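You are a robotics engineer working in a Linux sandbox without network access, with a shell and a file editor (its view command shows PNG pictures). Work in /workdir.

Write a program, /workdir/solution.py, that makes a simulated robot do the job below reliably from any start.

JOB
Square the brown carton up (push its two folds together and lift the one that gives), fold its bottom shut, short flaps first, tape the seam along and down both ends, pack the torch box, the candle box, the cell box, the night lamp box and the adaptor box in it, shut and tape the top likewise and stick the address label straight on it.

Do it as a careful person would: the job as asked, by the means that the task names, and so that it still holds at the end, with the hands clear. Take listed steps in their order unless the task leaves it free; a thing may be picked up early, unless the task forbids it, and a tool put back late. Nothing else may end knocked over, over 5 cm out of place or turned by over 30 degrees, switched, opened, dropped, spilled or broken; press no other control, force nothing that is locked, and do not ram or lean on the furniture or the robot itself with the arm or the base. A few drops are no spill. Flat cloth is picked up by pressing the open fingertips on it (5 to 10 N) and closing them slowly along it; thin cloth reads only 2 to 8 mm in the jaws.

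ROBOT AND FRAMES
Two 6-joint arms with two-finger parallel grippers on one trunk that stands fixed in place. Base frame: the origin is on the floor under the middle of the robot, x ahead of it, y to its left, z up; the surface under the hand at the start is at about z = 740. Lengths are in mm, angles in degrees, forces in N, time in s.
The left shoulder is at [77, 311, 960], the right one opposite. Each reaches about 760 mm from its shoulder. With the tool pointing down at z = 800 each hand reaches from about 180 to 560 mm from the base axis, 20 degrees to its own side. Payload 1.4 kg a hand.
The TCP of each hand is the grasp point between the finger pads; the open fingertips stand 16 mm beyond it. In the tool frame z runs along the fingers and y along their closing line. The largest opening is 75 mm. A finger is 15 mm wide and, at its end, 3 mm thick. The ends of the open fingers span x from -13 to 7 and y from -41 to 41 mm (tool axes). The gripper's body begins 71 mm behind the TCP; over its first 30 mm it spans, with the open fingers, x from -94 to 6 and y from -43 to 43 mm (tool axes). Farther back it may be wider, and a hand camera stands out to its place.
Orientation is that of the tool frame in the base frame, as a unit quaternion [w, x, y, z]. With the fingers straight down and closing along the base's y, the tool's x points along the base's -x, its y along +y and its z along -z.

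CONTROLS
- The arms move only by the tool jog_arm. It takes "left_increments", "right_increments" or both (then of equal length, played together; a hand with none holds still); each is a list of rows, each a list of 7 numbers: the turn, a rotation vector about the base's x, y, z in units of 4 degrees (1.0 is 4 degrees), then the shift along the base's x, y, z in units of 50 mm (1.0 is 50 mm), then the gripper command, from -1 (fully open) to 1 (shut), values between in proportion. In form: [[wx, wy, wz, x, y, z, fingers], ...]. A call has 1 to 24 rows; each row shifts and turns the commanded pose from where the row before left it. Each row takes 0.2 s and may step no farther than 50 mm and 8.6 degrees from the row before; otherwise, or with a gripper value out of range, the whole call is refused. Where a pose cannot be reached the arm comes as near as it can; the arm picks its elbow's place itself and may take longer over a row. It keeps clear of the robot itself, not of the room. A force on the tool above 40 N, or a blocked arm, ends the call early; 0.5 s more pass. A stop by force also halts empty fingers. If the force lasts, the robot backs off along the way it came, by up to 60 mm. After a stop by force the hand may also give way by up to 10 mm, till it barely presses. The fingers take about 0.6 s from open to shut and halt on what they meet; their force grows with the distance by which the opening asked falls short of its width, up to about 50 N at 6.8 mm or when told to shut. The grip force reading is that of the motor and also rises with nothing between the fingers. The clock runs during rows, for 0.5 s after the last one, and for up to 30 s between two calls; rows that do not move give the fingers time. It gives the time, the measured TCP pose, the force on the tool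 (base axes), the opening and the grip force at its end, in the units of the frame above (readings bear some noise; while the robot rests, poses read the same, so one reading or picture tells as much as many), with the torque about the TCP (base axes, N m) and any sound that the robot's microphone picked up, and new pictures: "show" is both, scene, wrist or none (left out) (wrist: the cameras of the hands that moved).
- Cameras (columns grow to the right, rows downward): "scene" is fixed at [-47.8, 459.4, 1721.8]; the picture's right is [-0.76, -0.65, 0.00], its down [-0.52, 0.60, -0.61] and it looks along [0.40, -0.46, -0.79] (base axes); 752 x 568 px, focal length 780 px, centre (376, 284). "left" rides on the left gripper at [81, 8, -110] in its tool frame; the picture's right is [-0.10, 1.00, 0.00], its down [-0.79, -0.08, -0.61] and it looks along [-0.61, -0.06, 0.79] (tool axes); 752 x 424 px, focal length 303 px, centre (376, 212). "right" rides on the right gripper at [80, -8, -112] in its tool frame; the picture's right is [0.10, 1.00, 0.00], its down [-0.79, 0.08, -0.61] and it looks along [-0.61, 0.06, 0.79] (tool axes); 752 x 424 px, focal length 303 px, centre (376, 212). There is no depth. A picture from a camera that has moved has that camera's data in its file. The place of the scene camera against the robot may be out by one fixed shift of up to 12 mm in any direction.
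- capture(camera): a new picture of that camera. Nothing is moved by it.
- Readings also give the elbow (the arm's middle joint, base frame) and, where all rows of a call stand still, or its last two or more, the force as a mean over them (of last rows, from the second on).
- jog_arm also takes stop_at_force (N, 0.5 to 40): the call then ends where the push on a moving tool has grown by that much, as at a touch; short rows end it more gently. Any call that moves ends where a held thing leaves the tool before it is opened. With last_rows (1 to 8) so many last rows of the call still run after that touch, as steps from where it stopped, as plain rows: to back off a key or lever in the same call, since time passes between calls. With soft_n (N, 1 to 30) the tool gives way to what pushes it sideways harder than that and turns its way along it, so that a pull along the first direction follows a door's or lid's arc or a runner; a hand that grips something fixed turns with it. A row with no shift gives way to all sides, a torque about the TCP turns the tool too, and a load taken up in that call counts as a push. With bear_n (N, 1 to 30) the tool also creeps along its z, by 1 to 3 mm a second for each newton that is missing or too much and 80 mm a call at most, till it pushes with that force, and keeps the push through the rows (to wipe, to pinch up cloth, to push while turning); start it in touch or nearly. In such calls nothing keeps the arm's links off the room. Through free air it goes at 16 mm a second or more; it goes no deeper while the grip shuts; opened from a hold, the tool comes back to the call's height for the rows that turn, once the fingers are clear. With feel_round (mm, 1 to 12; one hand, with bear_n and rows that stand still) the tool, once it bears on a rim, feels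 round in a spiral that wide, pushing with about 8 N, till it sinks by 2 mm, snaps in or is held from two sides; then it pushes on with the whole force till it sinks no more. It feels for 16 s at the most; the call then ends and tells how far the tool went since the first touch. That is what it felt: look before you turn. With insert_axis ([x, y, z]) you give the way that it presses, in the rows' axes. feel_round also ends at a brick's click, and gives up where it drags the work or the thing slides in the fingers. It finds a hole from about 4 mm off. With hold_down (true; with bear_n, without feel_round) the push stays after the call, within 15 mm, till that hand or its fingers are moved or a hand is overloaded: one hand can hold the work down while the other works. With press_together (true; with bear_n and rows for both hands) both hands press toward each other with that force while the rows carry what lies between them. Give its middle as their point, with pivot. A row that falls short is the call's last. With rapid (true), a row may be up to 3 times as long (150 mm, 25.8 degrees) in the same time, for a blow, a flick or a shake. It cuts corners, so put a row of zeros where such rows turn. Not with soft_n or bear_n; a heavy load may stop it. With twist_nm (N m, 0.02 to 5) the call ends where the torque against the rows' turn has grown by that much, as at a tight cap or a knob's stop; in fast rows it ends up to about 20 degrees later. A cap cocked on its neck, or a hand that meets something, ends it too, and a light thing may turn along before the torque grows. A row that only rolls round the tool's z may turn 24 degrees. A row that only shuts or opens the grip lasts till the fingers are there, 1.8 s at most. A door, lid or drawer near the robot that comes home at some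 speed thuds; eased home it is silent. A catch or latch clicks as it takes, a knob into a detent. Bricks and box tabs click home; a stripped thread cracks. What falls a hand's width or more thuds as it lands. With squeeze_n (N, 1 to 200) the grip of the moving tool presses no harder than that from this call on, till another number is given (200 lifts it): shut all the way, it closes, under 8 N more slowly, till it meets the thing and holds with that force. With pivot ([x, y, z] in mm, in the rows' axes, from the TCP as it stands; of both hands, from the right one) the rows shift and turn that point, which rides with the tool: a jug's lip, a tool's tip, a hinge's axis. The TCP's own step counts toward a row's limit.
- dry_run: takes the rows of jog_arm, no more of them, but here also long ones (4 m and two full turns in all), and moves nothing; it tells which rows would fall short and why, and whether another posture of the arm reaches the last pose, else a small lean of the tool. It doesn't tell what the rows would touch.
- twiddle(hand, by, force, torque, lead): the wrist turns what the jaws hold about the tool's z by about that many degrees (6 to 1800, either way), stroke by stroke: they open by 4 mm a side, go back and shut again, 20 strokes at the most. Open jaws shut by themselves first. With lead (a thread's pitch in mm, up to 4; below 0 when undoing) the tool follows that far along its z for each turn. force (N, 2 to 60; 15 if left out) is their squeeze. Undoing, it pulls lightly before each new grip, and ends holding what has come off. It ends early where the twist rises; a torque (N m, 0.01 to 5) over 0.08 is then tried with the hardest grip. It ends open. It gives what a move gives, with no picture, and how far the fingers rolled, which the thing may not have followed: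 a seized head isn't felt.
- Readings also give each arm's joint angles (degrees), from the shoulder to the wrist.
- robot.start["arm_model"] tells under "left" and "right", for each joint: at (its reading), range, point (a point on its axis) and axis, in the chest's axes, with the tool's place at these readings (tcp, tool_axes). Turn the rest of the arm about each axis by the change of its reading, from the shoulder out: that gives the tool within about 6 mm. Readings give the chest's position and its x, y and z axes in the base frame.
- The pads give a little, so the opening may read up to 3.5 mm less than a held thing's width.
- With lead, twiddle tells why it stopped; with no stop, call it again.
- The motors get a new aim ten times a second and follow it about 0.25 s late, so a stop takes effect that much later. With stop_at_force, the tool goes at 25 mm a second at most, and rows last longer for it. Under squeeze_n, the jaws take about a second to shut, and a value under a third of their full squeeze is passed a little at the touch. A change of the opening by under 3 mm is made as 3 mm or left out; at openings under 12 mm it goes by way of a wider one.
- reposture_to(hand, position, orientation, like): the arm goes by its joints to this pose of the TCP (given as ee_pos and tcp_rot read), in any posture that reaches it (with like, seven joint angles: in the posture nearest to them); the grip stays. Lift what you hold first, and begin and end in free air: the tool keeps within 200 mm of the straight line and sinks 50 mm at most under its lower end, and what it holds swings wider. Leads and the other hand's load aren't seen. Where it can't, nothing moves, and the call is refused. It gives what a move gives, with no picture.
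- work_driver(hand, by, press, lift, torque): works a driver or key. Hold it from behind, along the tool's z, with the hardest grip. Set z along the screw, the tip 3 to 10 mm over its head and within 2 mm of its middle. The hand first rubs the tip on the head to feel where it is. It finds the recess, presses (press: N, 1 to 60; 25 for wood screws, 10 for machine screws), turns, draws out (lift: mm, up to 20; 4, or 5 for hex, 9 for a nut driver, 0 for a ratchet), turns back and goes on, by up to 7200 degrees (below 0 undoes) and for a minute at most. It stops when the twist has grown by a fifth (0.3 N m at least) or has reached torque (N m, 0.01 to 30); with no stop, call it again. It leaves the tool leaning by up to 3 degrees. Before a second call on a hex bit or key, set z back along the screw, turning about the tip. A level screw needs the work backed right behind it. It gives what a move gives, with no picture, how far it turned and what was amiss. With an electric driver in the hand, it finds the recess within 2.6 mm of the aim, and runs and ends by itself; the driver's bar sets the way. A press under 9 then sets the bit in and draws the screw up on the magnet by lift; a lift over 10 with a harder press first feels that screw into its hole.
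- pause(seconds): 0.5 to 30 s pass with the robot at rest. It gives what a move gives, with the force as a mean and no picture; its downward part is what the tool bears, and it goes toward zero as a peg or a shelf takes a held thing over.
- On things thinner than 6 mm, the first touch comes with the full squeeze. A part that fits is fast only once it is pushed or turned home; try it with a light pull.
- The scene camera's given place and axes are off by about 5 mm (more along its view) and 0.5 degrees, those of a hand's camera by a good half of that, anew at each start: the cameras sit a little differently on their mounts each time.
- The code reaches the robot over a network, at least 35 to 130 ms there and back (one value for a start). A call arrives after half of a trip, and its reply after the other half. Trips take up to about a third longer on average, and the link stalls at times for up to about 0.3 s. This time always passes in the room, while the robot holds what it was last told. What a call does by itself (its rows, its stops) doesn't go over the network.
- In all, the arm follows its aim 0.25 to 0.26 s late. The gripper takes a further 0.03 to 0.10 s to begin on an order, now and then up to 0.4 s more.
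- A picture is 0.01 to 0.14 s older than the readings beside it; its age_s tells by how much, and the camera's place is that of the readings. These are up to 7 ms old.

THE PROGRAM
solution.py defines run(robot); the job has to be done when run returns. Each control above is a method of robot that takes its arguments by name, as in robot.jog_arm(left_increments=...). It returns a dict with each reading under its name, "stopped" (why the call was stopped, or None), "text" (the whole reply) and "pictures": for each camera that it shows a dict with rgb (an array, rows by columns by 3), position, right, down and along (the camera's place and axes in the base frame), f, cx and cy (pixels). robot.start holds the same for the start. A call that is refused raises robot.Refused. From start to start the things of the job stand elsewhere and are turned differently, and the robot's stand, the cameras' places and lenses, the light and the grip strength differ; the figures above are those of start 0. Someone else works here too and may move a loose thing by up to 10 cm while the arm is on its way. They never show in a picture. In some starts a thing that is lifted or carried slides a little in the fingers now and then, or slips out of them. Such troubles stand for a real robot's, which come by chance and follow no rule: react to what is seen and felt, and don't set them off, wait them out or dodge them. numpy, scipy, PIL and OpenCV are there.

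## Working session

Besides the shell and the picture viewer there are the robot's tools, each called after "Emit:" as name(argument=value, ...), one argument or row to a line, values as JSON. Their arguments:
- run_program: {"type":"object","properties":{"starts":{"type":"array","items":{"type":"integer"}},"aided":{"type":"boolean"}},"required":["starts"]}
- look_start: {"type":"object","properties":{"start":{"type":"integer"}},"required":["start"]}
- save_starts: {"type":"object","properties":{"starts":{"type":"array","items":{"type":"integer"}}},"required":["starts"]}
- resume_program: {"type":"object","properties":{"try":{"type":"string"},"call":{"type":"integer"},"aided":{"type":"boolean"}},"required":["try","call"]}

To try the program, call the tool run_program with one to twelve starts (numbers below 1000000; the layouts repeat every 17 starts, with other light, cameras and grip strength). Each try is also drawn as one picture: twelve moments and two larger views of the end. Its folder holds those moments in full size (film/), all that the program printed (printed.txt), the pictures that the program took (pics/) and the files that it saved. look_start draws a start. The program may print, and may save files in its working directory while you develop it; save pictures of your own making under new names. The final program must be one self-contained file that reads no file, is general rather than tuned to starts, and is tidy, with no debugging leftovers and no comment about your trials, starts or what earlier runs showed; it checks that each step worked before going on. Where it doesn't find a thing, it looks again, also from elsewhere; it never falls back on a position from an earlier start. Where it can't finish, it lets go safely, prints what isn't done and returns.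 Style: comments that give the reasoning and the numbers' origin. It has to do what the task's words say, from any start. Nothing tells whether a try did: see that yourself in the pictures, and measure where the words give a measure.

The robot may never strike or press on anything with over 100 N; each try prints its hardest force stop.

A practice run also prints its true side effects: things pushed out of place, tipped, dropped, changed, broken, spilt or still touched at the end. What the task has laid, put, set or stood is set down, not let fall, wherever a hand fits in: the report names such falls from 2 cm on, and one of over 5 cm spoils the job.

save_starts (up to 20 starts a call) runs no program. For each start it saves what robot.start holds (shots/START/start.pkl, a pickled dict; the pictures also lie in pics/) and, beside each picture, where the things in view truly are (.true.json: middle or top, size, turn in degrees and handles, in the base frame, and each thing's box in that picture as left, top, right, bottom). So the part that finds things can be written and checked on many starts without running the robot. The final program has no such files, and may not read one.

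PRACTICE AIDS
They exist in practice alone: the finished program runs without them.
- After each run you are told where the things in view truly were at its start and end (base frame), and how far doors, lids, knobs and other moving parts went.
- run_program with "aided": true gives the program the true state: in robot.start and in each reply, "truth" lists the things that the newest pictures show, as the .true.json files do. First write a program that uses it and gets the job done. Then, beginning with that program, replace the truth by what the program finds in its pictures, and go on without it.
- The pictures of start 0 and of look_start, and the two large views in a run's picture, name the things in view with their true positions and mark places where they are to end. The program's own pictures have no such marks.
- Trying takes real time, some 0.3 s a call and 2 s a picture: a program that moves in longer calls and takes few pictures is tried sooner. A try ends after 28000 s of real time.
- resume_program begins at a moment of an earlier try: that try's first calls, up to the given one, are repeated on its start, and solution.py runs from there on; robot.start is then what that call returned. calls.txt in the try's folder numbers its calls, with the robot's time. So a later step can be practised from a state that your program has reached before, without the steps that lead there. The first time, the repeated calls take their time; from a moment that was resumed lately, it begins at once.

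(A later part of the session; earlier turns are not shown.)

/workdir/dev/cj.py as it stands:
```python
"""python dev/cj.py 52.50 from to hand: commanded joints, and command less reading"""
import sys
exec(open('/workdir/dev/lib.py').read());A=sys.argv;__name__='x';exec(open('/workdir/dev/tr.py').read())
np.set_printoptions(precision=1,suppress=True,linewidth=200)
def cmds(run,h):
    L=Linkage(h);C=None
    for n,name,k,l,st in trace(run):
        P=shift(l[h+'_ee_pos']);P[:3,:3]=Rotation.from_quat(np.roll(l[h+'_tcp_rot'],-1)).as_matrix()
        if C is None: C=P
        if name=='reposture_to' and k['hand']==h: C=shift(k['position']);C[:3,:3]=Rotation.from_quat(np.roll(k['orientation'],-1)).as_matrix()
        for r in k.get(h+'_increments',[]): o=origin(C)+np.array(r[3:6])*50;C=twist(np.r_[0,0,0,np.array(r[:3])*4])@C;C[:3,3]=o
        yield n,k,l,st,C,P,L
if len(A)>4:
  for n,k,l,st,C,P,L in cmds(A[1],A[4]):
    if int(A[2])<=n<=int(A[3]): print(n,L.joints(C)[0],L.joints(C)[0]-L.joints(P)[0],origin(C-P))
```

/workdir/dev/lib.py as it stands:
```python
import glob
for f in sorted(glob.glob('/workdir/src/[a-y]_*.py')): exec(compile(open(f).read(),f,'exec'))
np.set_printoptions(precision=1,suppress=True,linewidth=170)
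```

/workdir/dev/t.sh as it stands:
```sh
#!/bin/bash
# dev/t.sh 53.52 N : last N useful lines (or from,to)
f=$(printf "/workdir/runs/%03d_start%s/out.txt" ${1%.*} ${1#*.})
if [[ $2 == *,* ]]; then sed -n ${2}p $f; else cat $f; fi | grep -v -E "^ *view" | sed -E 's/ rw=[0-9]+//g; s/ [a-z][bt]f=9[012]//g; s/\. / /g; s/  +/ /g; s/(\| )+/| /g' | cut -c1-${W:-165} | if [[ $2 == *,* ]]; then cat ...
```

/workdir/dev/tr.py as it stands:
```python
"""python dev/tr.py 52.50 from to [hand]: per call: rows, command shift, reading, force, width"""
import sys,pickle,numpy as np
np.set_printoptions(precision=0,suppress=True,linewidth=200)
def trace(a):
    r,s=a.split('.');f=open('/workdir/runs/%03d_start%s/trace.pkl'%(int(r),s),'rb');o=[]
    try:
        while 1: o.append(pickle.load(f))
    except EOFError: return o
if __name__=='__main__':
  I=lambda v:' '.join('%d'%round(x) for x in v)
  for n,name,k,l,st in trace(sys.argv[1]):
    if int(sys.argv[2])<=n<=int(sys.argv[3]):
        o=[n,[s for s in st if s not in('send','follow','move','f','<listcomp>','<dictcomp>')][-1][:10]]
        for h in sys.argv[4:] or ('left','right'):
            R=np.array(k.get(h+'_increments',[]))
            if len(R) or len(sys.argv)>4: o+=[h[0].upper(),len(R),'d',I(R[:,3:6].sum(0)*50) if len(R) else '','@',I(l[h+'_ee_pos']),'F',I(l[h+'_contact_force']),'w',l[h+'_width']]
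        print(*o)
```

```bash
cd /workdir; sed -n '/def way_to/,$p' src/e_plan.py; cat src/j_pack.py
```

```text
    def way_to(self, hand, end):
        """Joint angles that lead to `end`: on a straight line, or bulging round what is between."""
        arm, blocks, other = self.arm[hand], self.blocks(), sparse(self.balls(OTHER[hand]))
        start, opening, load = arm.q, max(arm.width, arm.opening), arm.load
        ends = arm.balls(np.array([start, end]), opening, load)
        count = int(np.clip(norm(ends[1] - ends[0]).max() / 25, 9, 24))
        share = (1 - cos(np.linspace(0, 180, count + 1)))[:, None] / 2

        def way(bulge):
            hump = np.sqrt(sin(180 * share))
            return start + (end - start) * share + hump * (bulge[..., None, :6] + bulge[..., None, 6:] * (2 * share - 1))

        def room(balls):
            return np.minimum(gaps(balls, near(blocks, balls)), balls[..., 2] - balls[..., 3] - TABLE)

        def risk(bulge):
            q = way(bulge)[..., 1:-1, :]
            balls = arm.balls(q, opening, load)
            # A fast arm strays by 2 cm. Near an end, where it is slow, it only has to gain room.
            wanted = np.min([np.minimum(room(at) - 6 + 0.2 * norm(balls - at), 24) for at in ends], 0)
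            risks = (nearness((room(balls) - wanted).min(-1), 2.5) + self.arm_risk(balls, [])
                     + nearness(gap_between(sparse(balls), other) - min(apart - 10, 25), 4)
                     + self.refusal({hand: q}, {hand: opening}))
            return 0.5 * risks.max(-1) + 0.1 * ((bulge / most) ** 2).sum(-1)

        apart, most = gap_between(sparse(ends), other).min(), np.tile(vec(35, 45, 45, 60, 45, 60), 2)
        if risk(0 * most) < 0.15:
            return way(0 * most)[1:]
        # Cubes make the search try small bulges most.
        row = choose(lambda rows: risk(rows**3 * most), -np.ones(12), np.ones(12), "move the arm", 150, 5)
        return way(row**3 * most)[1:]

    def travel(self, hand, goal, speed=240.0, opening=None):
        """Go to a pose through free air. Fingers that are near something only shut at the end."""
        arm = self.arm[hand]
        opening = arm.opening if opening is None else opening
        if opening > arm.opening or gaps(self.balls(hand)[:FINGER_COUNT], self.blocks()).min() > 30:
            arm.opening = opening
        for _ in range(3):
            self.relax(hand)
            done = self.follow({hand: self.way_to(hand, arm.joints(goal)[0])}, speed=speed, learn=0.7)
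            if done or norm(origin(arm.pose) - origin(goal)) < 20:
                if arm.opening != opening:
                    self.fingers(hand, opening)
                return
        raise Trouble("the arm was stopped on its way")

    def take(self, hand, name, weight=NO_PUSH):
        """From now on the thing rides with the hand; `arm.held` has its pose in the tool frame."""
        arm, thing = self.arm[hand], self.things.pop(name)
        self.picked_from = thing.pose
        arm.holds, arm.held, arm.weight = name, thing.but(pose=inverse(arm.pose) @ thing.pose), weight

    def release(self, hand, opening=FULL_OPENING):
        arm = self.arm[hand]
        self.things[arm.holds] = arm.held.but(pose=grounded(arm.held, levelled(arm.pose @ arm.held.pose)))
        arm.holds, arm.held, arm.weight = None, None, NO_PUSH
        self.fingers(hand, opening)

    def press(self, hand, touch, force, speed=60.0):
        """Bear down with the fingertips; `touch` is what `touching` gives."""
        self.move({hand: touch[0]}, {hand: (vec(0, 0, -force), touch[1])}, speed)



# ---------------------------------------------------------------------------------------------
# Packing. The boxes go in two lanes toward the far end, which leaves the near flap room to be
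# creased. A slot is a box's place along and across the carton and the height of what it lies on.
# ---------------------------------------------------------------------------------------------

SLOTS = dict(zip(BOXES, ((38, -35, 0), (37, 32, 0), (-4, 31, 30), (55, -31, 38), (70, 31, 30))))
FLOOR = 8.5 - DEPTH / 2 - 1.5   # two layers of flaps, from the carton's middle
RELEASE = 8.0                   # there is room for the fingers to open by this much
GENTLY = 12.0                   # newtons; enough for a box, and too little to dent it


def box_grip(box, along, lean, tilt=0, askew=0):
    """The hand on a box, in the box's frame. The fingertips go 20 mm down its sides at most."""
    height = box.size[2]
    level = np.maximum(height - 20, 7 + span(box) / 2 * np.abs(sin(tilt)))
    return shift(along, 0, level - height / 2) @ rz(askew) @ rx(tilt) @ ry(-lean) @ DOWN @ raised(-TIP)


def span(box):
    """How wide the hand opens for a box."""
    return min(box.size[1] + 22, FULL_OPENING)


def faced(box, hand, turn=0):
    """The same box, described with its x turned by 0 or 90 degrees and pointing away from the arm."""
    pose = box.pose @ rz(turn)
    turn += 180 * (pose[:2, 0] @ (origin(pose) - ARM_BASE[hand])[:2] < 0)
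    return box.reframed(rz(turn))


def at_and_over(tool):
    """The pose of a grip, and the one from which it is approached."""
    return tool, raised(25) @ tool @ raised(-25)


def pick_box(bot, hand, name, grip):
    arm = bot.arm[hand]
    bot.hover(hand, name, lambda box: at_and_over(box.pose @ grip)[1], span(bot.things[name]))
    box = bot.things[name]
    tool = box.pose @ grip
    bot.settle({hand: tool})
    width = bot.fingers(hand, 0, GENTLY, rows=7)
    log("  width", width)  # DEBUG
    if abs(width - box.size[1]) > 6:
        raise Trouble("the %s was missed" % name)
    box.pose = tool @ shift(0, origin(inverse(tool) @ arm.pose)[1], 0) @ inverse(grip)
    bot.take(hand, name)
    bot.move({hand: at_and_over(tool)[1]}, learn=0.7)


def put_box(bot, hand, pose, opening):
    tool = pose @ inverse(bot.arm[hand].held.pose)
    bot.settle({hand: raised(12) @ tool}, 2.5)
    bot.move({hand: raised(-3) @ tool}, speed=30)
    if origin(bot.arm[hand].pose - tool)[2] > 18:       # the lowest box is 24 mm high
        raise Trouble("the %s does not go down" % bot.arm[hand].holds)
    bot.release(hand, opening)


def plan_box_move(bot, name, room, lean):
    """The hand, the turn of the box's axes, the grip and the spot for `move_box`."""
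    others, lying = bot.blocks(name), bot.things[name]

    def spots(rows):
        return shift(rows[..., 4], rows[..., 5], TABLE + lying.size[2] / 2) @ rz(rows[..., 6])

    def risk(hand, turn, rows):
        box = faced(lying, hand, turn)
        grip, spot = box_grip(box, *rows.T[:4]), spots(rows) @ rz(turn)
        balls = move_balls(spot, fill(box.parts, 30))
        total = nearness(gaps(balls, others).min(-1), 10) + nearness(bot.table_margin(balls[..., :3]), 8)
        total = total + nearness(gap_between(balls, room), 8) + 0.2 * nearness(rows[:, 5], 150)
        total = total + 0.1 * (((rows[:, :4] / (30, 100, 10, 10)) ** 2).sum(-1) + abs(turn) / 45)
        total = total + nearness(span(box) - box.size[1] - 8, 4)    # a finger may land on a box this wide
        for tool in at_and_over(box.pose @ grip) + at_and_over(spot @ grip):
            total = total + 0.7 * bot.risk({hand: tool}, span(box), others, alone=True)
        for tool in at_and_over(spots(rows) @ box_grip(box, 0, lean)):
            total = total + 0.5 * (bot.risk({"left": tool}, span(lying), others, alone=True, margin=6)
                                   + nearness(gap_between(move_balls(tool, PALM), room), 10))
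        return total

    tilt = lying.size[2] / 2    # degrees; tilted further, the upper finger would miss the box
    bounds = (-10, 0, -tilt, -12, 230, -150, -100), (10, 60, tilt, 12, 680, 480, 60)
    options = [(hand, turn) for hand in HANDS for turn in (0, 90, -90)
               if faced(lying, hand, turn).size[1] < FULL_OPENING - 6]
    hand, turn = min(options, key=lambda option: least(partial(risk, *option), *bounds, 400, 6)[0])
    row = choose(partial(risk, hand, turn), *bounds, "reach the " + name, 600, 12)
    log("  by", hand, turn)  # DEBUG
    return hand, turn, box_grip(faced(lying, hand, turn), *row[:4]), spots(row) @ rz(turn)


def move_box(bot, name, room, lean=40):
    """Move a box away from the balls of `room`, to where the left hand can take it with this lean."""
    hand, turn, grip, spot = bot.get_at(name, partial(plan_box_move, bot, name, room, lean))
    box = bot.things[name] = faced(bot.things[name], hand, turn)
    bot.rest(OTHER[hand])
    pick_box(bot, hand, name, grip)
    bot.travel(hand, at_and_over(spot @ grip)[1], 180)
    put_box(bot, hand, spot, span(box))
    bot.move({hand: at_and_over(spot @ grip)[1]}, speed=150)
    bot.things[name] = box.but(pose=spot).reframed(rz(-turn))
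    bot.rest("right")


def way_in(carton, box, row, share):
    """The box on its way into its slot (share 0) from above the flaps (1). The row gives its tilt
    toward the middle, then how far ahead and how pitched it is at three points of the way."""
    along, across, level = SLOTS[box.name]
    weights = [np.interp(share, (0, 0.25, 0.5, 1), point) for point in np.eye(4)[1:]]
    middle = vec(along + row[..., 1:4] @ weights, across * (1 - share),
                 FLOOR + level + box.size[2] / 2 + (200 - level) * share)
    return levelled(carton.pose) @ shift(middle) @ rx(row[..., 0] * np.sign(across)) @ ry(-row[..., 4:] @ weights)


def way_in_risk(bot, box, grip, rows):
    """From palm to camera the hand is nearly as long as the carton. Brushing a wall does no harm,
    but nothing may come down on the rim."""
    carton, opening = bot.things["carton"], box.size[1] + RELEASE
    rim = [(pose @ raised(half[2]), half * (1, 1, 0)) for pose, half in (carton.panel(side, UPPER) for side in range(4))]
    total, steps = 0.03 * ((rows / (8, 40, 40, 40, 25, 25, 25)) ** 2).sum(-1), []
    for share in np.linspace(0, 1, 13):
        at = way_in(carton, box, rows, share)
        balls = np.concatenate([move_balls(at @ grip, sparse(hand_balls(opening))),
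                                move_balls(at, vec(*corners(box.parts).T, 0))], -2)
        steps.append(nearness(gaps(balls, rim).min(-1) - 4, 6) + 0.5 * nearness(gaps(balls, carton.blocks()[1::3]).min(-1), 3)
                     + 0.5 * nearness(gaps(balls, carton.blocks()[::3]).min(-1), 3))
        if share in (0, 0.5, 1):
            total = total + bot.risk({"left": at @ grip}, opening, bot.blocks("carton", box.name))
    return total + np.max(steps, 0) + np.mean(steps, 0)


def pack_box(name, bot, attempt):
    back_to_work(bot, attempt)
    bot.rest("right")
    left, low, high = bot.arm["left"], (0, -20, -30, -40, -20, -25, -25), (12, 20, 30, 40, 20, 25, 25)

    def packing(rows):
        return 0.15 * (rows[:, 0] / 30) ** 2 + way_in_risk(bot, box, box_grip(box, *rows.T[:2]), rows[:, 2:])

    def picking_too(rows):
        return packing(rows) + sum(bot.risk({"left": tool}, span(box), bot.blocks(name))
                                   for tool in at_and_over(box.pose @ box_grip(box, *rows.T[:2])))

    box = bot.things[name] = faced(bot.look(name, ["left"]), "left")
    bounds = (-20, -15) + low, (12 + box.size[0] / 6, 42) + high
    value, row = least(packing, *bounds)
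    if least(picking_too, *bounds)[0] > value + 0.5:
        move_box(bot, name, fill(bot.things["carton"].blocks(), 110), row[1])
        box = bot.things[name]
    pick_box(bot, "left", name, box_grip(box, *choose(picking_too, *bounds, "pack the " + name)[:2]))
    held = left.held

    def tools(row, *shares):
        return [way_in(bot.things["carton"], box, row, share) @ inverse(held.pose) for share in shares]

    bot.travel("left", tools(np.zeros(7), 1)[0], 180)
    bot.check_hold("left", CAMERA_ERRORS, 10)
    if not bot.glance("carton", CAMERA_ERRORS, carton_freedom(1, 3, 0)):
        bot.look("carton", ["right"], carton_freedom(1, 10, 0))
        bot.rest("right")
    row = choose(partial(way_in_risk, bot, box, inverse(held.pose)), low, high, "pack the " + name)
    bot.move({"left": tools(row, 1)}, learn=0.8)
    try:
        bot.move({"left": tools(row, 0.85, 0.7)}, learn=0.6)
        bot.move({"left": tools(row, 0.5, 0.25)})
        put_box(bot, "left", way_in(bot.things["carton"], box, row, 0), box.size[1] + RELEASE)
    except Trouble:
        if left.width > 8:
            raise
        bot.release("left", box.size[1] + RELEASE)      # it has slipped out, into the carton
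    finally:    # on any other way out, the hand would catch on the carton
        bot.relax("left")
        way_out = [tool for tool in tools(row, 0.25, 0.5, 0.75) if origin(tool - left.pose)[2] > 0]
        bot.move({"left": way_out + tools(row, 1)}, speed=100)
    del bot.things[name]
    peek(bot, "left"); log("  slot", *[(n[:3], place(inverse(bot.robot.G @ bot.things["carton"].pose), t["centre"]).round(), t["tilt"]) for n, t in bot.robot.T.items() if n == name])  # DEBUG
```

```bash
cd /workdir; W=190 dev/t.sh 60.72 108,120; echo ...; W=190 dev/t.sh 60.72 252,272; echo ...; dev/t.sh 60.72 304,316; echo ...; dev/t.sh 60.72 383,416;  echo ...; dev/t.sh 60.72 440,445; echo ...; dev/t.sh 60.72 474,486; echo; dev/t.sh 60.73 178,220
```

```text
 96 l [-4 -3 7.] 4.6 r [-1 -5 10.] 2.0
 115 l [-4 -2 -2.] 3.3 r [ 8 -2 6.] 4.4
 132 l [-2 -3 -1.] 2.8 r [ 2 0 -6.] 4.9
 143 l [ 2 -2 -0.] 3.8 r [-2 1 -6.] 4.2
 150.0 l [-6 -2 -2.] 3.8 r [-1 1 -6.] 4.0
 150.0 l [-6 -2 -2.] 3.8 r [-0 2 -6.] 3.8
 #250 [500, 68, 866] yaw 143.0 tilt 90 ftf=2 lbf=143 lw=87 rbf=154
 >> 252 right hand out of reach, approached as far as the arm can: row 3 (row 3: the arm would meet the other arm; short by 3.0 mm and 0.0 degrees)
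 >> REFUSED 252 reposture_to it found no way there; nothing moved
 >> REFUSED 252 reposture_to it found no way there; nothing moved
 see #257 carton 0.94 [456 3 862.] -35.9 c 87.3 [93 -2 97 -0.] err [ 2 -3 -4.] | [506, 70, 866] yaw 145.0 tilt 90 lbf=96 lw=87 rbf=97
...
 by left 0
 see #499 cell box 0.91 [578 312 752.] 40.4 err [4 0 0.] -1.0 tilt 0
 width 47.9
 plan pack the cell box [10.3 -1.5 10.8 -8.8 21 4.3 3.1 15.9 21.8] risk 0.70
 why rim:8 wall:4 | rim:6 | |
 see #513 cell box 0.89 [458 296 752.] -1.7 err [ 2 -0 0.] -0.1 tilt 0
 width 47.9
 held cell box [ 4 -0 6.7] [ 0.1 -5.6 0.3] 11.7
 see #521 cell box 0.89 [470 87 930.] -23.0 err [ 3 -3 1.] -1.4 tilt 22
 see #521 cell box 0.68 [472 86 938.] -22.7 err [ 5 -4 9.] -1.2 tilt 22
 !! hold corrected
 see #524 carton 0.94 [452 93 791.] -22.5 c 92.5 [-3 0 0 1.] err [ 3 -1 -1.] | [479, 171, 792] yaw -22.0 tilt 90 lw=87 rtf=-2
 plan pack the cell box [ 0 -20 0.7 -13.4 -1.3 25 25 ] risk 583.09
 why rim:6 wall:-8 wall:-3 | joint:-19 refusal2:-1 rim:1 wall:-5 rim:2 wall:-3 rim:1 wall:-0 rim:-1 wall:3 rim:8 | |
!! TROUBLE no room to pack the cell box
 #525 [479, 171, 792] yaw -22.0 tilt 90 lw=87 rtf=-2
 see #536 carton 0.95 [450 94 791.] -22.7 c 92.4 [-2 -1 0 3.] err [ 1 -0 -0.] | [479, 171, 792] yaw -22.0 tilt 90 lw=87 rtf=-2
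 see #540 cell box 0.89 [461 299 752.] -1.3 err [4 2 0.] -0.7 tilt 0
...
 why wall:4 | rim:9 rim:7 | |
 see #598 adaptor box 0.91 [604 195 760.] -37.0 err [ 3 -3 0.] -0.4 tilt 0
 width 49.0
 held adaptor box [3.8 0.1 8 ] [-0.1 8.5 0.1] 15.3
 see #606 adaptor box 0.74 [512 71 955.] -22.6 err [ 4 -3 -3.] -0.1 tilt 2
 see #606 adaptor box 0.62 [511 71 965.] -22.6 err [ 4 -3 7.] -0.1 tilt 2
 !! hold corrected
 see #609 carton 0.94 [451 94 791.] -22.8 c 92.5 [-1 0 1 2.] err [ 2 -1 -0.] | [479, 171, 792] yaw -22.0 tilt 90 lw=87
 plan pack the adaptor box [ 12 -8.3 -19.1 -15.5 -20 -18 -0.5] risk 0.69
 why wall:4 wall:3 | |
 #618 [479, 170, 792] yaw -22.0 tilt 90 lw=87
 slot ('ada', array([68., 34., 8.]), 3)
== 11 folding the top call 618 t=1002 cpu=149
...
 (80, 12.0, 72) [84.3 3.6 10.7] 0.3 
 (60, 12.0, 72) [61.2 2.1 10.7] 0.4 rip
 #729 [476, 171, 792] yaw -23.0 tilt 90 lw=88
 truth tilt 90
 >> 730 left hand out of reach, approached as far as the arm can: row 5 (row 5: the arm would meet the other arm; short by 23.0 mm and 4.0 degrees)
 >> REFUSED 730 reposture_to it found no way there; nothing moved
 plan hold the carton [-20 55 31.7 0 45 -13 ] risk 0.12
 (20, 12.0, 62) [16.5 1.2 10.1] 0.2 rip
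 (-25, 12.0, 55) [-23.6 0.7 10.3] 0.1 rip
 (-60, 12.0, 55) [-59 -0.1 10.5] -0.2 rip
 (-85, 12.0, 50) [-85.9 -0.1 9.8] -0.3 rip
 (-103, 12.0, 45) [-103.7 -0.2 9.9] -0.1 rip
 #740 [476, 171, 792] yaw -23.0 tilt 90 lw=88
 truth tilt 90
 (-137.5, -22, 45) [-138.2 -1.7 -24.4] -0.7 
 (-137.5, -20, 45) [-137.3 0.2 -20.9] 0.1 
 (-125.5, -20, 45) [-120.4 -2.8 -18 ] 0.2 rip
 (-125.5, -35, 45) [-120.4 -5.6 -38.3] -0.7 rip
 (-125.5, -50, 45) [-120.3 -5.2 -54.2] -1.1 snap, rip
 #746 [476, 171, 792] yaw -23.0 tilt 90 lw=88
 (-150.5, -45, 56) [-152 1.8 -46.1] 0.4 
 (-160.5, 20, 75) [-162.7 1.3 20.4] 0.5 
 >> 749 stopped in row 4 (right hand): the arm was blocked; the commanded pose is now the measured one
!! TROUBLE stopped in row 4 (right hand): the arm was blocked; the commanded pose is now the measured one
 #752 [476, 171, 792] yaw -23.0 tilt 90 lw=88
 see #768 carton 0.94 [446 95 790.] -23.9 c 92.0 [90 89 90 89.] err [ 2 -1 -1.] | [476, 171, 792] yaw -23.0 tilt 90 lw=88
 see #771 gun 0.96 [ 252 -505 769.] 35.4 err [-3 -1 -0.] -0.0 tilt 0
 see #774 gun 0.91 [ 252 -504 769.] 35.3 err [-2 -0 -0.] -0.1 tilt 0
 >> 778 stopped in row 6 (right hand): the held thing left the tool; the commanded pose is now the measured one
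!! TROUBLE stopped in row 6 (right hand): the held thing left the tool; the commanded pose is now the measured one
 #781 [476, 171, 792] yaw -23.0 tilt 90 lw=88
...
 (60, 12.0, 72) [61.8 2.5 11 ] 2.8 
 #827 [476, 171, 792] yaw -23.0 tilt 90 lw=88
 truth tilt 92
 >> 828 left hand out of reach, approached as far as the arm can: row 5 (row 5: the arm would meet the other arm; short by 26.0 mm and 4.0 degrees)
 plan hold the carton [ 9.1 55 46.5 0 14.5 90 ] risk 0.07
 (20, 12.0, 62) [13.7 3 10.6] 2.5 rip
...
 see #890 feeder 0.79 [ 529 -226 815.] -13.4 err [-2 -3 0.] -0.8 tilt 0
 plan take the label [12.8 31.4 0.9] risk 0.20
 see #894 feeder 0.93 [ 525 -225 815.] -12.1 err [-6 -2 0.] 0.5 tilt 0
 width 0.4
 plan press the label on [ 1.4 12 93.2] risk 0.01
 >> 909 right hand out of reach, approached as far as the arm can: row 8 (row 8: the arm would meet the other arm; short by 5.0 mm and 0.0 degrees)
 >> REFUSED 909 reposture_to it found no way there; nothing moved
 #911 [476, 171, 792] yaw -23.0 tilt 90 lw=88
== 16 pressing the label down call 912 t=1453 cpu=181
 plan press the label on [ 0 7.6 -98.3] risk 0.30
 see #928 label 0.94 [442 95 845.] -23.9 err [ 0 -1 0.] -0.4 tilt 0

== 6 packing the torch box call 356 t=598 cpu=70
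 see #359 torch box 0.90 [406 398 759.] -8.2 err [-1 2 0.] -0.1 tilt 0
 plan pack the torch box [ 32.8 35.4 10 1.4 -11.2 -15.8 8.3 -16 -7.2] risk 0.55
 why | |
 see #362 torch box 0.77 [406 407 759.] -0.7 err [-1 10 0.] 7.5 tilt 0
 see #365 torch box 0.75 [410 405 759.] -2.0 err [3 8 0.] 6.2 tilt 0
!! TROUBLE something is in the hand's way
 #368 [458, 112, 792] yaw -27.0 tilt 90 lw=87
 see #375 carton 0.95 [430 40 791.] -27.4 c 92.4 [-0 -2 -0 2.] err [ 0 -0 -1.] | [458, 112, 792] yaw -27.0 tilt 90 lw=87
 see #379 torch box 0.79 [439 409 759.] -0.6 err [-0 10 0.] 8.5 tilt 0
 plan reach the torch box [ 5.2 1 4.4 -0.6 419.1 354 -18.4] risk 0.11
 by left 0
 see #382 torch box 0.71 [523 404 759.] -0.8 err [84 6 0.] 8.4 tilt 0
!! TROUBLE the torch box has been moved
 #383 [458, 112, 792] yaw -27.0 tilt 90 lw=87
 see #390 carton 0.97 [431 40 791.] -27.5 c 92.3 [-0 -2 0 2.] err [ 1 -0 -1.] | [458, 112, 792] yaw -27.0 tilt 90 lw=87
 see #394 torch box 0.82 [441 402 759.] -9.2 err [1 3 0.] -0.1 tilt 0
 plan pack the torch box [ 31.6 34.7 9.5 1.3 -5.6 -16.7 7.3 -12.9 4.7] risk 0.60
 why | |
 see #397 torch box 0.78 [440 408 759.] -0.9 err [ 0 10 0.] 8.2 tilt 0
 see #400 torch box 0.73 [443 406 759.] -4.3 err [3 7 0.] 4.8 tilt 0
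!! TROUBLE something is in the hand's way
 #403 [458, 112, 792] yaw -27.0 tilt 90 lw=87
 see #410 carton 0.97 [431 40 791.] -27.1 c 92.4 [ 0 -0 -0 2.] err [ 1 -0 -0.] | [458, 112, 792] yaw -27.0 tilt 90 lw=87
 see #414 torch box 0.78 [468 409 759.] -0.9 err [-0 10 0.] 9.2 tilt 0
 plan reach the torch box [ 1.1 1.8 4.7 -0.5 418.7 307.9 44 ] risk 0.12
 by left 0
 see #417 torch box 0.71 [469 405 759.] -5.6 err [0 7 0.] 4.5 tilt 0
 width 38.4
 plan pack the torch box [ 32.8 34.2 9.9 0.6 -0.8 -28.6 9.7 -7.3 21.9] risk 0.60
 why | |
 see #431 torch box 0.90 [420 307 759.] 41.9 err [-0 1 0.] 0.1 tilt 0
 width 37.2
```

```bash
cd /workdir; python dev/cj.py 60.72 746 750 right; python dev/gl.py 60.73:362,379,394 | tail -5
```

```text
747 [ 77.9  18.6 130.4 -74.3 100.2 -33.9] [-0.1 -2.3 -1.7 -4.9  0.  -1.9] [ 2.5  0.8 52.9]
748 [ 67.5   4.5 123.4 -53.9  90.5 -14. ] [-0.4 -2.1 -2.  -5.4 -0.5 -1. ] [ 1.5 -3.2 57.4]
749 [ 67.5   0.7 117.5 -44.3  91.  -14.5] [ -0.2  -3.3  -2.6 -10.4   0.3  -2.7] [ 2.3 -6.  94.9]
750 [ 67.5   0.7 117.5 -44.3  91.  -14.5] [ -0.2  -3.3  -2.7 -10.4   0.3  -2.7] [ 2.3 -6.  95.1]
60.73 True see #362 torch box 0.78 [406. 407. 759.] -0.4 err [-1. 10. 0.] 7.7 tilt 0
60.73 True see #379 torch box 0.79 [439. 409. 759.] -0.6 err [-0. 10. 0.] 8.5 tilt 0
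60.73 True see #394 torch box 0.82 [440. 402. 759.] -9.2 err [1. 3. 0.] -0.0 tilt 0
```

View /tmp/m.png

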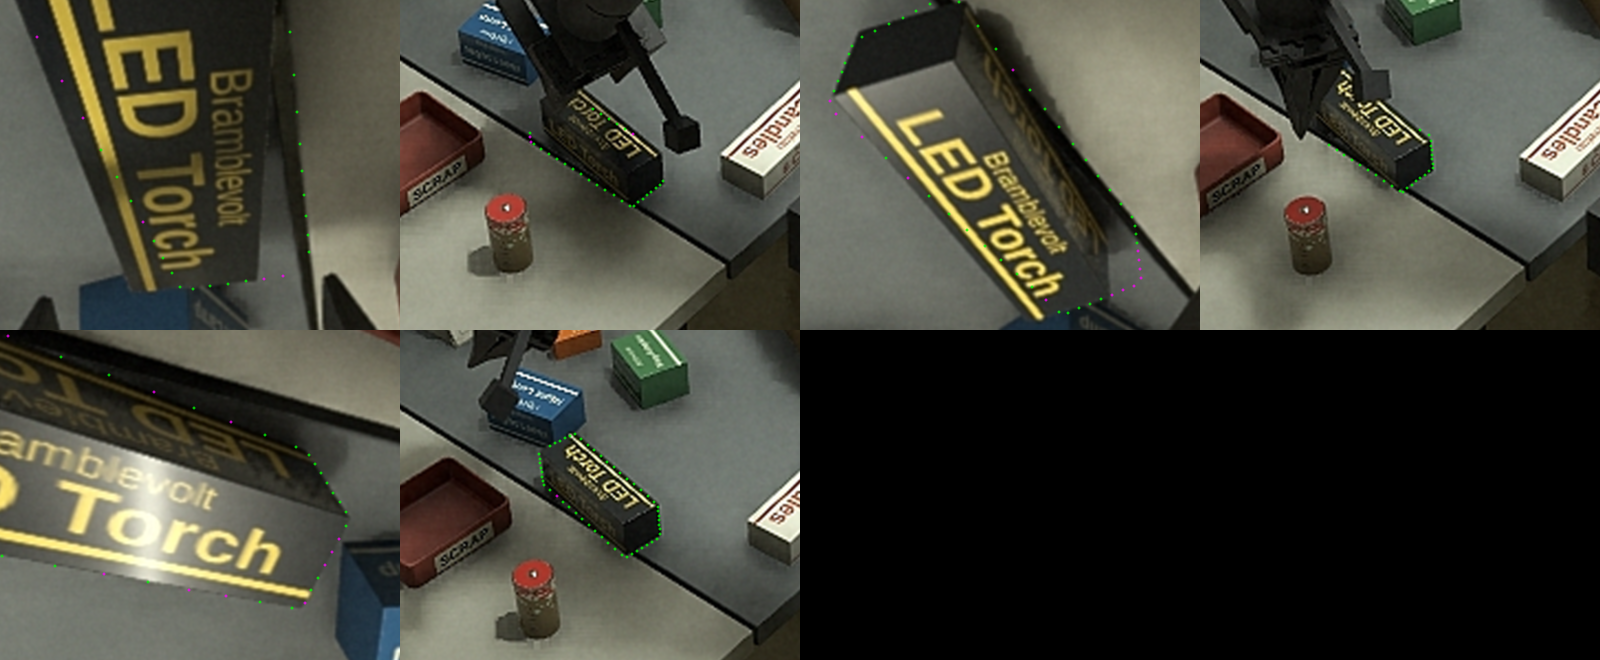

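```bash
cd /workdir; cat src/f_vision.py; sed -n '/def locate/,/def glance/p' src/g_watch.py; sed -n '/^class Box/,/^class Gun/p' src/d_things.py
```

```text
# ---------------------------------------------------------------------------------------------
# Seeing. A thing is first found roughly by its colour; then its outline is laid on the edges in
# the pictures. The same fit measures the errors of the joints' readings and the cameras' mounts.
# ---------------------------------------------------------------------------------------------


def above(value, level, width):
    return 0.5 + 0.5 * np.tanh((value - level) / width)


# How likely a pixel has a colour, from log(red / green), log(green / blue) and log(brightness),
# each less that of the grey table, which takes out the light's and the camera's cast.
COLOURS = {
    "brown": lambda u, v, w: above(u, 0.17, 0.06) * above(v, 0.25, 0.1) * above(-u, -0.6, 0.1),
    "orange": lambda u, v, w: above(u, 0.5, 0.15) * above(v, 0.3, 0.2),
    "yellow": lambda u, v, w: above(v - 2 * np.abs(u - 0.04), 0.3, 0.08),
    "red": lambda u, v, w: above(u - v, 0.45, 0.2),
    "green": lambda u, v, w: above(-u, 0.12, 0.1) * above(v, 0.15, 0.1),
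    "blue": lambda u, v, w: above(-u - v, 0.35, 0.2) * above(-v, 0.05, 0.08),
    "white": lambda u, v, w: above(w, 0.35, 0.25) * above(-u - v, -0.45, 0.12),
    "grey": lambda u, v, w: above(-np.abs(u + v), -0.15, 0.05) * above(-np.abs(w), -0.45, 0.15),
    "black": lambda u, v, w: above(-w, 0.6, 0.35),
}
# How far a camera's mount may be out (shift, turn), and for a hand's camera also the base of its
# arm (shift, turn) and the readings of the six joints; after the robot's description.
MOUNT, BASE, JOINTS = slice(0, 6), slice(6, 12), slice(12, 18)
HAND_ERRORS = np.repeat([2.0, 0.3, 8.0, 0.6, 2.0, 2.5], 3)
CAMERA_ERRORS = {"left": HAND_ERRORS, "right": HAND_ERRORS, "scene": np.repeat([8, 0.5, 0, 0, 0, 0], 3)}
JITTER = np.repeat([0.8, 0.2], 3)       # what the play in the joints adds from picture to picture


def sample(image, pixels):
    flat = pixels.reshape(-1, pixels.shape[-2], 2).astype(np.float32)
    return cv2.remap(image, flat, None, cv2.INTER_LINEAR).reshape(pixels.shape[:-1] + image.shape[2:])


def shades_of(rgb):
    """What COLOURS goes by. The 10 grey levels keep the grain in dark places from counting."""
    return np.log(rgb + 10) @ np.float32([[1, 0, 1 / 3], [-1, 1, 1 / 3], [0, -1, 1 / 3]])


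def depth_along(eye, rays, blocks):
    """How far each ray (of length 1) runs before it meets one of the blocks."""
    depth = np.full(rays.shape[:-1], np.inf)
    for pose, half in blocks:
        start, way = place(inverse(pose), eye), rays @ pose[:3, :3] + 1e-12
        a, b = (-half - start) / way, (half - start) / way
        enter, leave = np.minimum(a, b).max(-1), np.maximum(a, b).min(-1)
        depth = np.where((enter < leave) & (enter > 0), np.minimum(depth, enter), depth)
    return depth


class Camera:
    def __init__(self, name):
        self.name = name
        self.errors = np.zeros(18)      # as in CAMERA_ERRORS
        self.grey = None                # the table's colour to this camera
        self.mount = None               # its pose on its hand


class View:
    """A picture, and how the arms stood when it was taken."""

    def __init__(self, camera, picture, arms):
        self.camera, self.focal, self.centre = camera, picture["f"], vec(picture["cx"], picture["cy"]) - 0.5
        self.mount = shift(picture["position"])
        self.mount[:3, :3] = np.transpose([picture[axis] for axis in ("right", "down", "along")])
        if camera.name in arms:
            self.mount = inverse(arms[camera.name].reading) @ self.mount
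        self.arms = {hand: (arm.q - arm.offset, arm.width, arm) for hand, arm in arms.items()}
        self.rgb = cv2.GaussianBlur(np.float32(picture["rgb"]), (0, 0), 0.8)
        self.aim()

    def pose_with(self, errors):
        name = self.camera.name
        pose = self.mount @ twist(errors[MOUNT])
        if name in HANDS:
            pose = Linkage(name, errors[BASE]).tool_pose(self.arms[name][0] + errors[JOINTS]) @ pose
        return pose

    def aim(self):
        """Work out where the camera was, and which pixels the arms leave free."""
        self.pose = self.pose_with(self.camera.errors)
        self.free = np.ones(self.rgb.shape[:2], np.float32)
        balls = [move_balls(inverse(self.pose), fill(BODY[:1], 40) + (0, 0, 0, 12))]
        for hand, (q, width, arm) in self.arms.items():
            if hand == self.camera.name:
                balls.append(move_balls(inverse(self.mount), hand_balls(width)[:-7] + (0, 0, 0, 3)))
            else:
                balls.append(move_balls(inverse(self.pose), arm.balls(q + arm.offset, width) + (0, 0, 0, 18)))
        for x, y, z, radius in np.vstack(balls):
            if z > radius:
                middle = np.int32(self.centre + vec(x, y) * self.focal / z)
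                cv2.circle(self.free, middle.tolist(), int(self.focal * radius / z), 0, -1)

    def project(self, points, pose=None):
        local = place_all(inverse(self.pose if pose is None else pose), points)
        return self.centre + self.focal * local[..., :2] / np.maximum(local[..., 2:], 1)

    def table_shades(self):
        """The shades of the pixels that are neither coloured nor the robot's, on the table."""
        pixels = self.project(vec(*np.meshgrid(np.arange(330, 620, 8), np.arange(-480, 300, 8)), TABLE))
        shades = shades_of(sample(self.rgb, pixels))[sample(self.free, pixels) > 0.99]
        return shades[np.abs(shades[:, 0] + shades[:, 1]) < 0.35]

    def colour(self, name, rgb):
        return COLOURS[name](*np.moveaxis(shades_of(rgb) - np.float32(self.camera.grey), -1, 0))

    def map_of(self, colour):
        """At half size: where the colour shows, and where anything but the robot does."""
        free = self.free[::2, ::2]
        return cv2.blur(np.dstack([self.colour(colour, self.rgb[::2, ::2]) * free, free]), (3, 3))


def find(thing, views, reach, turn, allowed=lambda poses: 1):
    """The thing, moved over the table to where its colours show on it but not round it."""
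    looks, middle, marks = thing.but(skin=thing.marks or thing.skin).looks(), origin(thing.pose), []
    for colour in dict(looks):
        blocks = [b for c, b in looks if c == colour]
        inside = fill(blocks, min(50, max(b[1].max() for b in blocks) / 3))[:, :3] - middle
        centre, size, angle = cv2.minAreaRect(np.float32(corners(blocks) - middle)[:, :2].copy())
        frame = cv2.boxPoints((centre, np.add(size, 24), angle))
        ring = np.linspace(frame, np.roll(frame, 1, 0), 8, endpoint=False).reshape(-1, 2)
        beside = np.argmax(inside[:, 2] - 3 * norm(ring[:, None] - inside[:, :2]), 1)
        ring = vec(*ring.T, inside[beside, 2])      # as high as the thing is next to it
        inside = np.random.default_rng(0).permutation(inside)[:80]
        weights = np.r_[np.ones(len(inside)) / len(inside), -0.8 * np.ones(len(ring)) / len(ring)]
        maps = [view.map_of(colour) for view in views]
        marks.append((np.vstack([inside, ring]), weights, maps))

    def moves(rows):
        return shift(middle) @ shift(rows[..., 0], rows[..., 1], 0) @ rz(rows[..., 2])

    def merit(rows):
        total = 0
        for points, weights, maps in marks:
            points = place_all(moves(rows), points)
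            sums = sum(sample(m, view.project(points) / 2) for m, view in zip(maps, views))
            total = total + sums[..., 0] / (sums[..., 1] + 1) @ weights    # a mean over who sees it
        return total * allowed(moves(rows) @ shift(-middle) @ thing.pose)

    most = np.r_[np.broadcast_to(reach, 2), turn]
    row, _ = search(merit, -most, most, int(300 + most[0] * most[1] / 50), 6)
    close = np.minimum(most, (40, 40, 90))
    row, _ = search(merit, row - close, row + close, 300, 9)
    return thing.but(pose=moves(row) @ shift(-middle) @ thing.pose)


def find_flaps(carton, views):
    """The carton with its upper flaps turned to cover most brown and least else. Its outline
    would fit just as well with a flap taken for shut that truly stands up."""
    gains = [np.minimum(view.map_of("brown"), (0.4, 1)) @ (2.5, -0.5) for view in views]

    def merit(guess):
        total = -2 * np.abs(guess.flaps - carton.flaps).sum()     # a few pixels prove nothing
        for view, gain in zip(views, gains):
            covered = np.zeros(gain.shape, np.uint8)
            for panel in np.int32(np.round(view.project(corners(guess.blocks())) / 2)).reshape(-1, 8, 2):
                cv2.fillConvexPoly(covered, cv2.convexHull(panel), 1)
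            total += gain[covered > 0].sum()
        return total

    best = carton
    for side in (LEFT, RIGHT, FAR, NEAR):
        best = max([best] + [best.folded([side], angle) for angle in range(-40, 91, 10)], key=merit)
    return best


class Outline:
    """Points on the outline of a thing in one view, and the edges that cross near each."""

    def __init__(self, thing, view, others, reach):
        self.view, eye, looks = view, origin(view.pose), thing.looks()
        rows = []       # (frame's number, point, tangent, outward) in that frame
        for number, (colour, (pose, half)) in enumerate(looks):
            seen_from = place(inverse(pose), eye)
            for along, a, b, i, j in [(k, (k + 1) % 3, (k + 2) % 3, i, j)
                                      for k in range(3) for i in (-1, 1) for j in (-1, 1)]:
                # An edge is on the outline where just one of its two faces is turned to the camera.
                if colour and half[along] > 5 and (i * seen_from[a] > half[a]) != (j * seen_from[b] > half[b]):
                    tangent, outward = np.eye(3)[along], i * np.eye(3)[a] + j * np.eye(3)[b]
                    for t in np.linspace(3 - half[along], half[along] - 3, int(2 + half[along] ** 0.6)):
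                        rows.append(np.r_[number, outward * half + t * tangent, tangent, outward])
        for middle, radius in thing.rims:
            if place(inverse(thing.pose), eye)[2] > middle[2] + 20:
                for turned in rz(np.linspace(0, 360, int(6 + radius / 2), endpoint=False)):
                    rows.append(np.r_[-1, middle + radius * turned[:3, 0], turned[:3, 1], turned[:3, 0]])
        rows = np.reshape(rows, (-1, 10))
        self.numbers, self.local = rows[:, 0].astype(int), rows[:, 1:4]
        frames, points = self.frames(thing)[self.numbers], self.points(self.frames(thing))
        across = unit(np.cross(points - eye, rotate(frames, rows[:, 4:7])))
        across *= np.sign((across * rotate(frames, rows[:, 7:])).sum(-1))[:, None]

        def behind(step, blocks):
            return depth_along(eye, unit(points + step * across - eye), blocks) - norm(points - eye)

        # An edge in front of the thing itself counts if it stands well off it, and off the outline.
        close, wide = (behind(step, [b for _, b in looks]) for step in (0.7, 7))
        outer = np.isinf(close) & (self.numbers >= 0)
        inner = (close > 12) & (wide > 12) & np.isfinite(wide) | (self.numbers < 0)
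        pixels = view.project(points)
        tangents = unit(view.project(points + rotate(frames, rows[:, 4:7])) - pixels)
        normals = tangents[:, ::-1] * (1, -1)
        normals *= np.sign(((view.project(points + across) - pixels) * normals).sum(-1))[:, None]
        keep = (outer & np.isinf(wide) | inner & ~outer) & (behind(1, others) > -3)
        keep &= sample(view.free, pixels[:, None] + normals[:, None] * [[-4], [4]]).min(-1) > 0.99
        self.numbers, self.local, self.pixels, self.normals = (
            a[keep] for a in (self.numbers, self.local, pixels, normals))
        if keep.any():
            self.scan(tangents[keep], outer[keep], np.array([c for c, _ in looks])[self.numbers],
                      int(3 + reach * view.focal / norm(points - eye).mean()), min(0.4, 2 / reach))

    def scan(self, tangents, outer, colours, reach, stray):
        """Across each point: where the picture changes most (`at`, in pixels) and how clearly.

        An edge where the thing's colour does not end counts by `stray` only."""
        steps = np.arange(-reach - 3, reach + 4)
        line = self.pixels[:, None] + self.normals[:, None] * steps[:, None]
        rgb = sum(sample(self.view.rgb, line + t * tangents[:, None]) for t in (-2, 0, 2)) / 3
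        shades = shades_of(rgb)
        change = norm(rgb[:, 2:] - rgb[:, :-2])
        before, here, after = change[:, 1:-3], change[:, 2:-2], change[:, 3:-1]
        self.at = steps[3:-3] + 0.5 * (after - before) / np.maximum(2 * here - before - after, 1e-6)
        # Brightness counts for less than colour, since shadows change it too.
        contrast = norm((shades[:, 4:-2] - shades[:, 2:-4]) * (1, 1, 0.4))
        free = sample(self.view.free, line) > 0.99
        self.clear = (here >= before) * (here > after) * free[:, :-6] * free[:, 6:] / (1 + 0.01 / (contrast**2 + 1e-9))
        for colour in set(colours[outer]):
            has = self.view.colour(colour, rgb)
            right = outer & (colours == colour)
            self.clear[right] *= (stray + 1.2 * has[:, :-6] * (1 - has[:, 6:]))[right]

    @staticmethod
    def frames(thing):
        return np.array([pose for _, (pose, _) in thing.looks()] + [thing.pose])

    def points(self, frames):
        return place(frames[self.numbers], self.local)

    def offsets(self, frames, pose):
        """By how many pixels the points move outward, with the thing and the camera placed so."""
        return ((self.view.project(self.points(frames), pose) - self.pixels) * self.normals).sum(-1)

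    def match(self, offsets, blur):
        """The edge that each point is drawn to, and how surely (0 to 1) there is one."""
        pull = self.clear * np.exp(-0.5 * np.minimum(((self.at - offsets[:, None]) / blur) ** 2, 50))
        total = pull.sum(-1) + 1e-9
        return (pull * self.at).sum(-1) / total, total / (total + 0.15)


def fit_once(things, freedoms, views, others, reach, calibrate):
    """Move the things' outlines onto the edges within `reach` mm of them.

    The unknowns, each in units of how far it may be out, are the things' freedoms, a jitter for
    each view and, to calibrate, the cameras' errors. The outlines are linear in them."""
    cameras = list(dict.fromkeys(v.camera for v in views)) if calibrate else []
    ends = np.cumsum([0] + [len(f) for f in freedoms] + [6] * len(views) + [18] * len(cameras))
    columns = {id(key): slice(a, b) for key, a, b in zip(things + views + cameras, ends, ends[1:])}
    tiny, outlines, expected = 0.01, [], np.zeros(ends[-1])
    for camera in cameras:
        expected[columns[id(camera)]] = -camera.errors / np.maximum(CAMERA_ERRORS[camera.name], 1e-9)
    for thing, freedom in zip(things, freedoms):
        frames = Outline.frames(thing)
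        nudged = [Outline.frames(thing.varied(by)) if by.any() else frames for by in tiny * np.diag(freedom)]
        hiding = list(others) + [b for t in things if t is not thing for b in t.blocks()]
        for view in views:
            line = Outline(thing, view, hiding, reach)
            if len(line.pixels) < 5:
                continue
            line.thing, line.slopes = thing, np.zeros((ends[-1], len(line.pixels)))
            line.slopes[columns[id(thing)]] = [line.offsets(f, view.pose) / tiny for f in nudged]
            line.slopes[columns[id(view)]] = [line.offsets(frames, view.pose @ twist(by)) / tiny
                                              for by in tiny * np.diag(JITTER)]
            if calibrate:
                line.slopes[columns[id(view.camera)]] = [
                    line.offsets(frames, view.pose_with(view.camera.errors + by)) / tiny
                    for by in tiny * np.diag(CAMERA_ERRORS[view.camera.name])]
            outlines.append(line)
    unknowns = np.zeros(ends[-1])
    for share in np.linspace(1, 0, 14):
        normal, right = np.eye(ends[-1]), expected.copy()
        for line in outlines:
            widest = line.at.shape[1] / 4
            blur = max(1.0, widest / 5) ** (1 - share) * widest ** share
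            edge, sure = line.match(unknowns @ line.slopes, blur)
            normal += (line.slopes * sure) @ line.slopes.T / (1 + blur) ** 2
            right += (line.slopes * sure) @ edge / (1 + blur) ** 2
        unknowns = np.linalg.solve(normal, right)
    for camera in cameras:
        camera.errors = camera.errors + unknowns[columns[id(camera)]] * CAMERA_ERRORS[camera.name]
    for view in views if calibrate else ():
        view.aim()
    for view in views: view.jitter = unknowns[columns[id(view)]] * JITTER  # DEBUG
    fit_once.lines = [(l, unknowns @ l.slopes) for l in outlines]  # DEBUG
    doubts, fitted = np.sqrt(np.diag(inverse(normal))), []
    for thing, freedom in zip(things, freedoms):
        hits = [line.match(unknowns @ line.slopes, 1.2)[1] > 0.4 for line in outlines if line.thing is thing]
        fitted.append(thing.varied(unknowns[columns[id(thing)]] * freedom))
        fitted[-1].proof = np.concatenate(hits + [[False] * 5]).mean()  # the share of it that showed
        fitted[-1].doubt = doubts[columns[id(thing)]] * freedom
    return fitted


def fit(things, freedoms, views, others=(), reaches=(14, 4), calibrate=False):
    for reach in reaches:
        things = fit_once(things, freedoms, views, others, reach, calibrate)
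    return things


    def locate(self, name, guesses, views, freedom, reach, turn):
        """The best fitting of the guesses, taken as they are or moved to where their colour shows."""
        others, found, tried = self.blocks(name, "table") + self.carried(), [], []

        def untried(poses):
            return gaps(vec(*origin(poses).T, 0), others + tried) > 10

        def proof():
            return max([thing.proof for thing in found], default=0)

        for guess in guesses:
            if np.max(reach) < 200 and proof() < 0.85:
                found += fit([guess], [freedom], views, others, (20, 7, 4))
        for enough in (0.85, 0.75, PROVEN, PROVEN):
            spots = []
            for guess in guesses:
                if proof() < enough:
                    rough = find(guess, views, reach, turn, untried)
                    found += fit([rough], [freedom], views, others, (30, 10, 4))
                    spots.append(block(origin(rough.pose), (30, 30, 30)))
            tried += spots
        return max(found, key=lambda thing: thing.proof)

    def in_sight(self, hand, tools, opening, points, blocks):
        """The share of the points that the hand's camera would see from each of the tool poses."""
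        mount = self.cameras[hand].mount
        eyes = origin(tools @ mount)[..., None, :]
        rays, distances = unit(points - eyes), norm(points - eyes)
        local = rays @ (tools @ mount)[..., :3, :3]
        seen = (np.abs(local[..., :2]) < local[..., 2:] * (1.1, 0.62)).all(-1)    # the picture's edges
        seen &= depth_along(eyes, rays, blocks) > distances
        other = sparse(self.balls(OTHER[hand])) + (0, 0, 0, 15)
        for balls in (move_balls(tools, hand_balls(opening)[:-7] + (0, 0, 0, 4)), other):
            centres = balls[..., :3] - eyes
            along = rays @ np.swapaxes(centres, -1, -2)
            aside = (norm(centres) ** 2 - balls[..., 3] ** 2)[..., None, :] - along**2
            seen &= ~((aside < 0) & (along > 0) & (along < distances[..., None])).any(-1)
        return seen.mean(-1)

    def face(self, hand, points, hiding, distance, elsewhere=False):
        """Take a hand to where its camera sees the points, from about that far."""
        arm, blocks, middle = self.arm[hand], self.blocks(), points.mean(0)
        mount = self.cameras[hand].mount
        bearing, eye = atan2(*(middle - origin(arm.base))[1::-1]), origin(arm.pose @ mount)

        def tools(rows):
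            swing, lean, roll, across, down, far = np.moveaxis(rows, -1, 0)
            target = place(mount, unit(vec(across, down, 1)) * far[..., None] * distance)
            return shift(middle) @ rz(bearing + swing) @ ry(-lean) @ DOWN @ rz(roll) @ shift(-target)

        def risk(rows):
            poses = tools(rows)
            sight = unit(middle - origin(poses @ mount))
            # Seen aslant and from the hand's own side, walls and flaps show their height.
            cost = 2 * (1 - self.in_sight(hand, poses, 0, points, hiding))
            cost += norm(sight - unit(vec(0.45, 0.5 * MIRROR[hand], -0.75))) ** 2
            cost += 0.3 * (rows[:, 5] - 1) ** 2 + 0.03 * norm(arm.joints(poses)[0] - arm.q) / 60
            cost += elsewhere * np.exp(-norm(origin(poses @ mount) - eye) / 100)
            return 0.15 * cost + self.risk({hand: poses}, 0, blocks, margin=25)

        row = choose(risk, (-70, -10, -110, -0.8, -0.55, 0.7), (70, 80, 110, 0.8, 0.1, 1.4), "look", 300, 6)
        log("  view", hand, "%.2f" % self.in_sight(hand, tools(row), 0, points, hiding), origin(tools(row) @ mount) - middle, arm.joints(tools(row))[0].round())  # DEBUG
        self.travel(hand, tools(row), opening=0)

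    def glance(self, name, cameras, freedom=SLIDES, guesses=(), reach=130, turn=45):
class Box(Thing):
    """One of the boxes to pack. Its `size` is taken along the axes of its pose."""

    def __init__(self, name, pose, size=None):
        self.name, self.size, colour = name, vec(*BOXES[name]) if size is None else size, BOX_COLOURS[name]
        body, lid = block((0, 0, 0), self.size), block(self.size * (0, 0, 0.5), self.size * (1, 1, 0.01))
        # The white box's sides are as grey as the table, and the black one is known by its print.
        shown = lid if colour == "white" else body
        super().__init__(pose, [body], [(colour, shown)], [("yellow" if colour == "black" else colour, shown)])

    def reframed(self, turn):
        """The same box, described in axes that are turned by right angles."""
        return Box(self.name, self.pose @ turn, np.abs(rotate(inverse(turn), self.size)))

    def tumbled(self):
        sizes = [self.size[list(order)] for order in ((0, 1, 2), (0, 2, 1), (2, 1, 0))]
        return [Box(self.name, levelled(self.pose, TABLE + size[2] / 2), size) for size in sizes]


class Gun(Thing):
```

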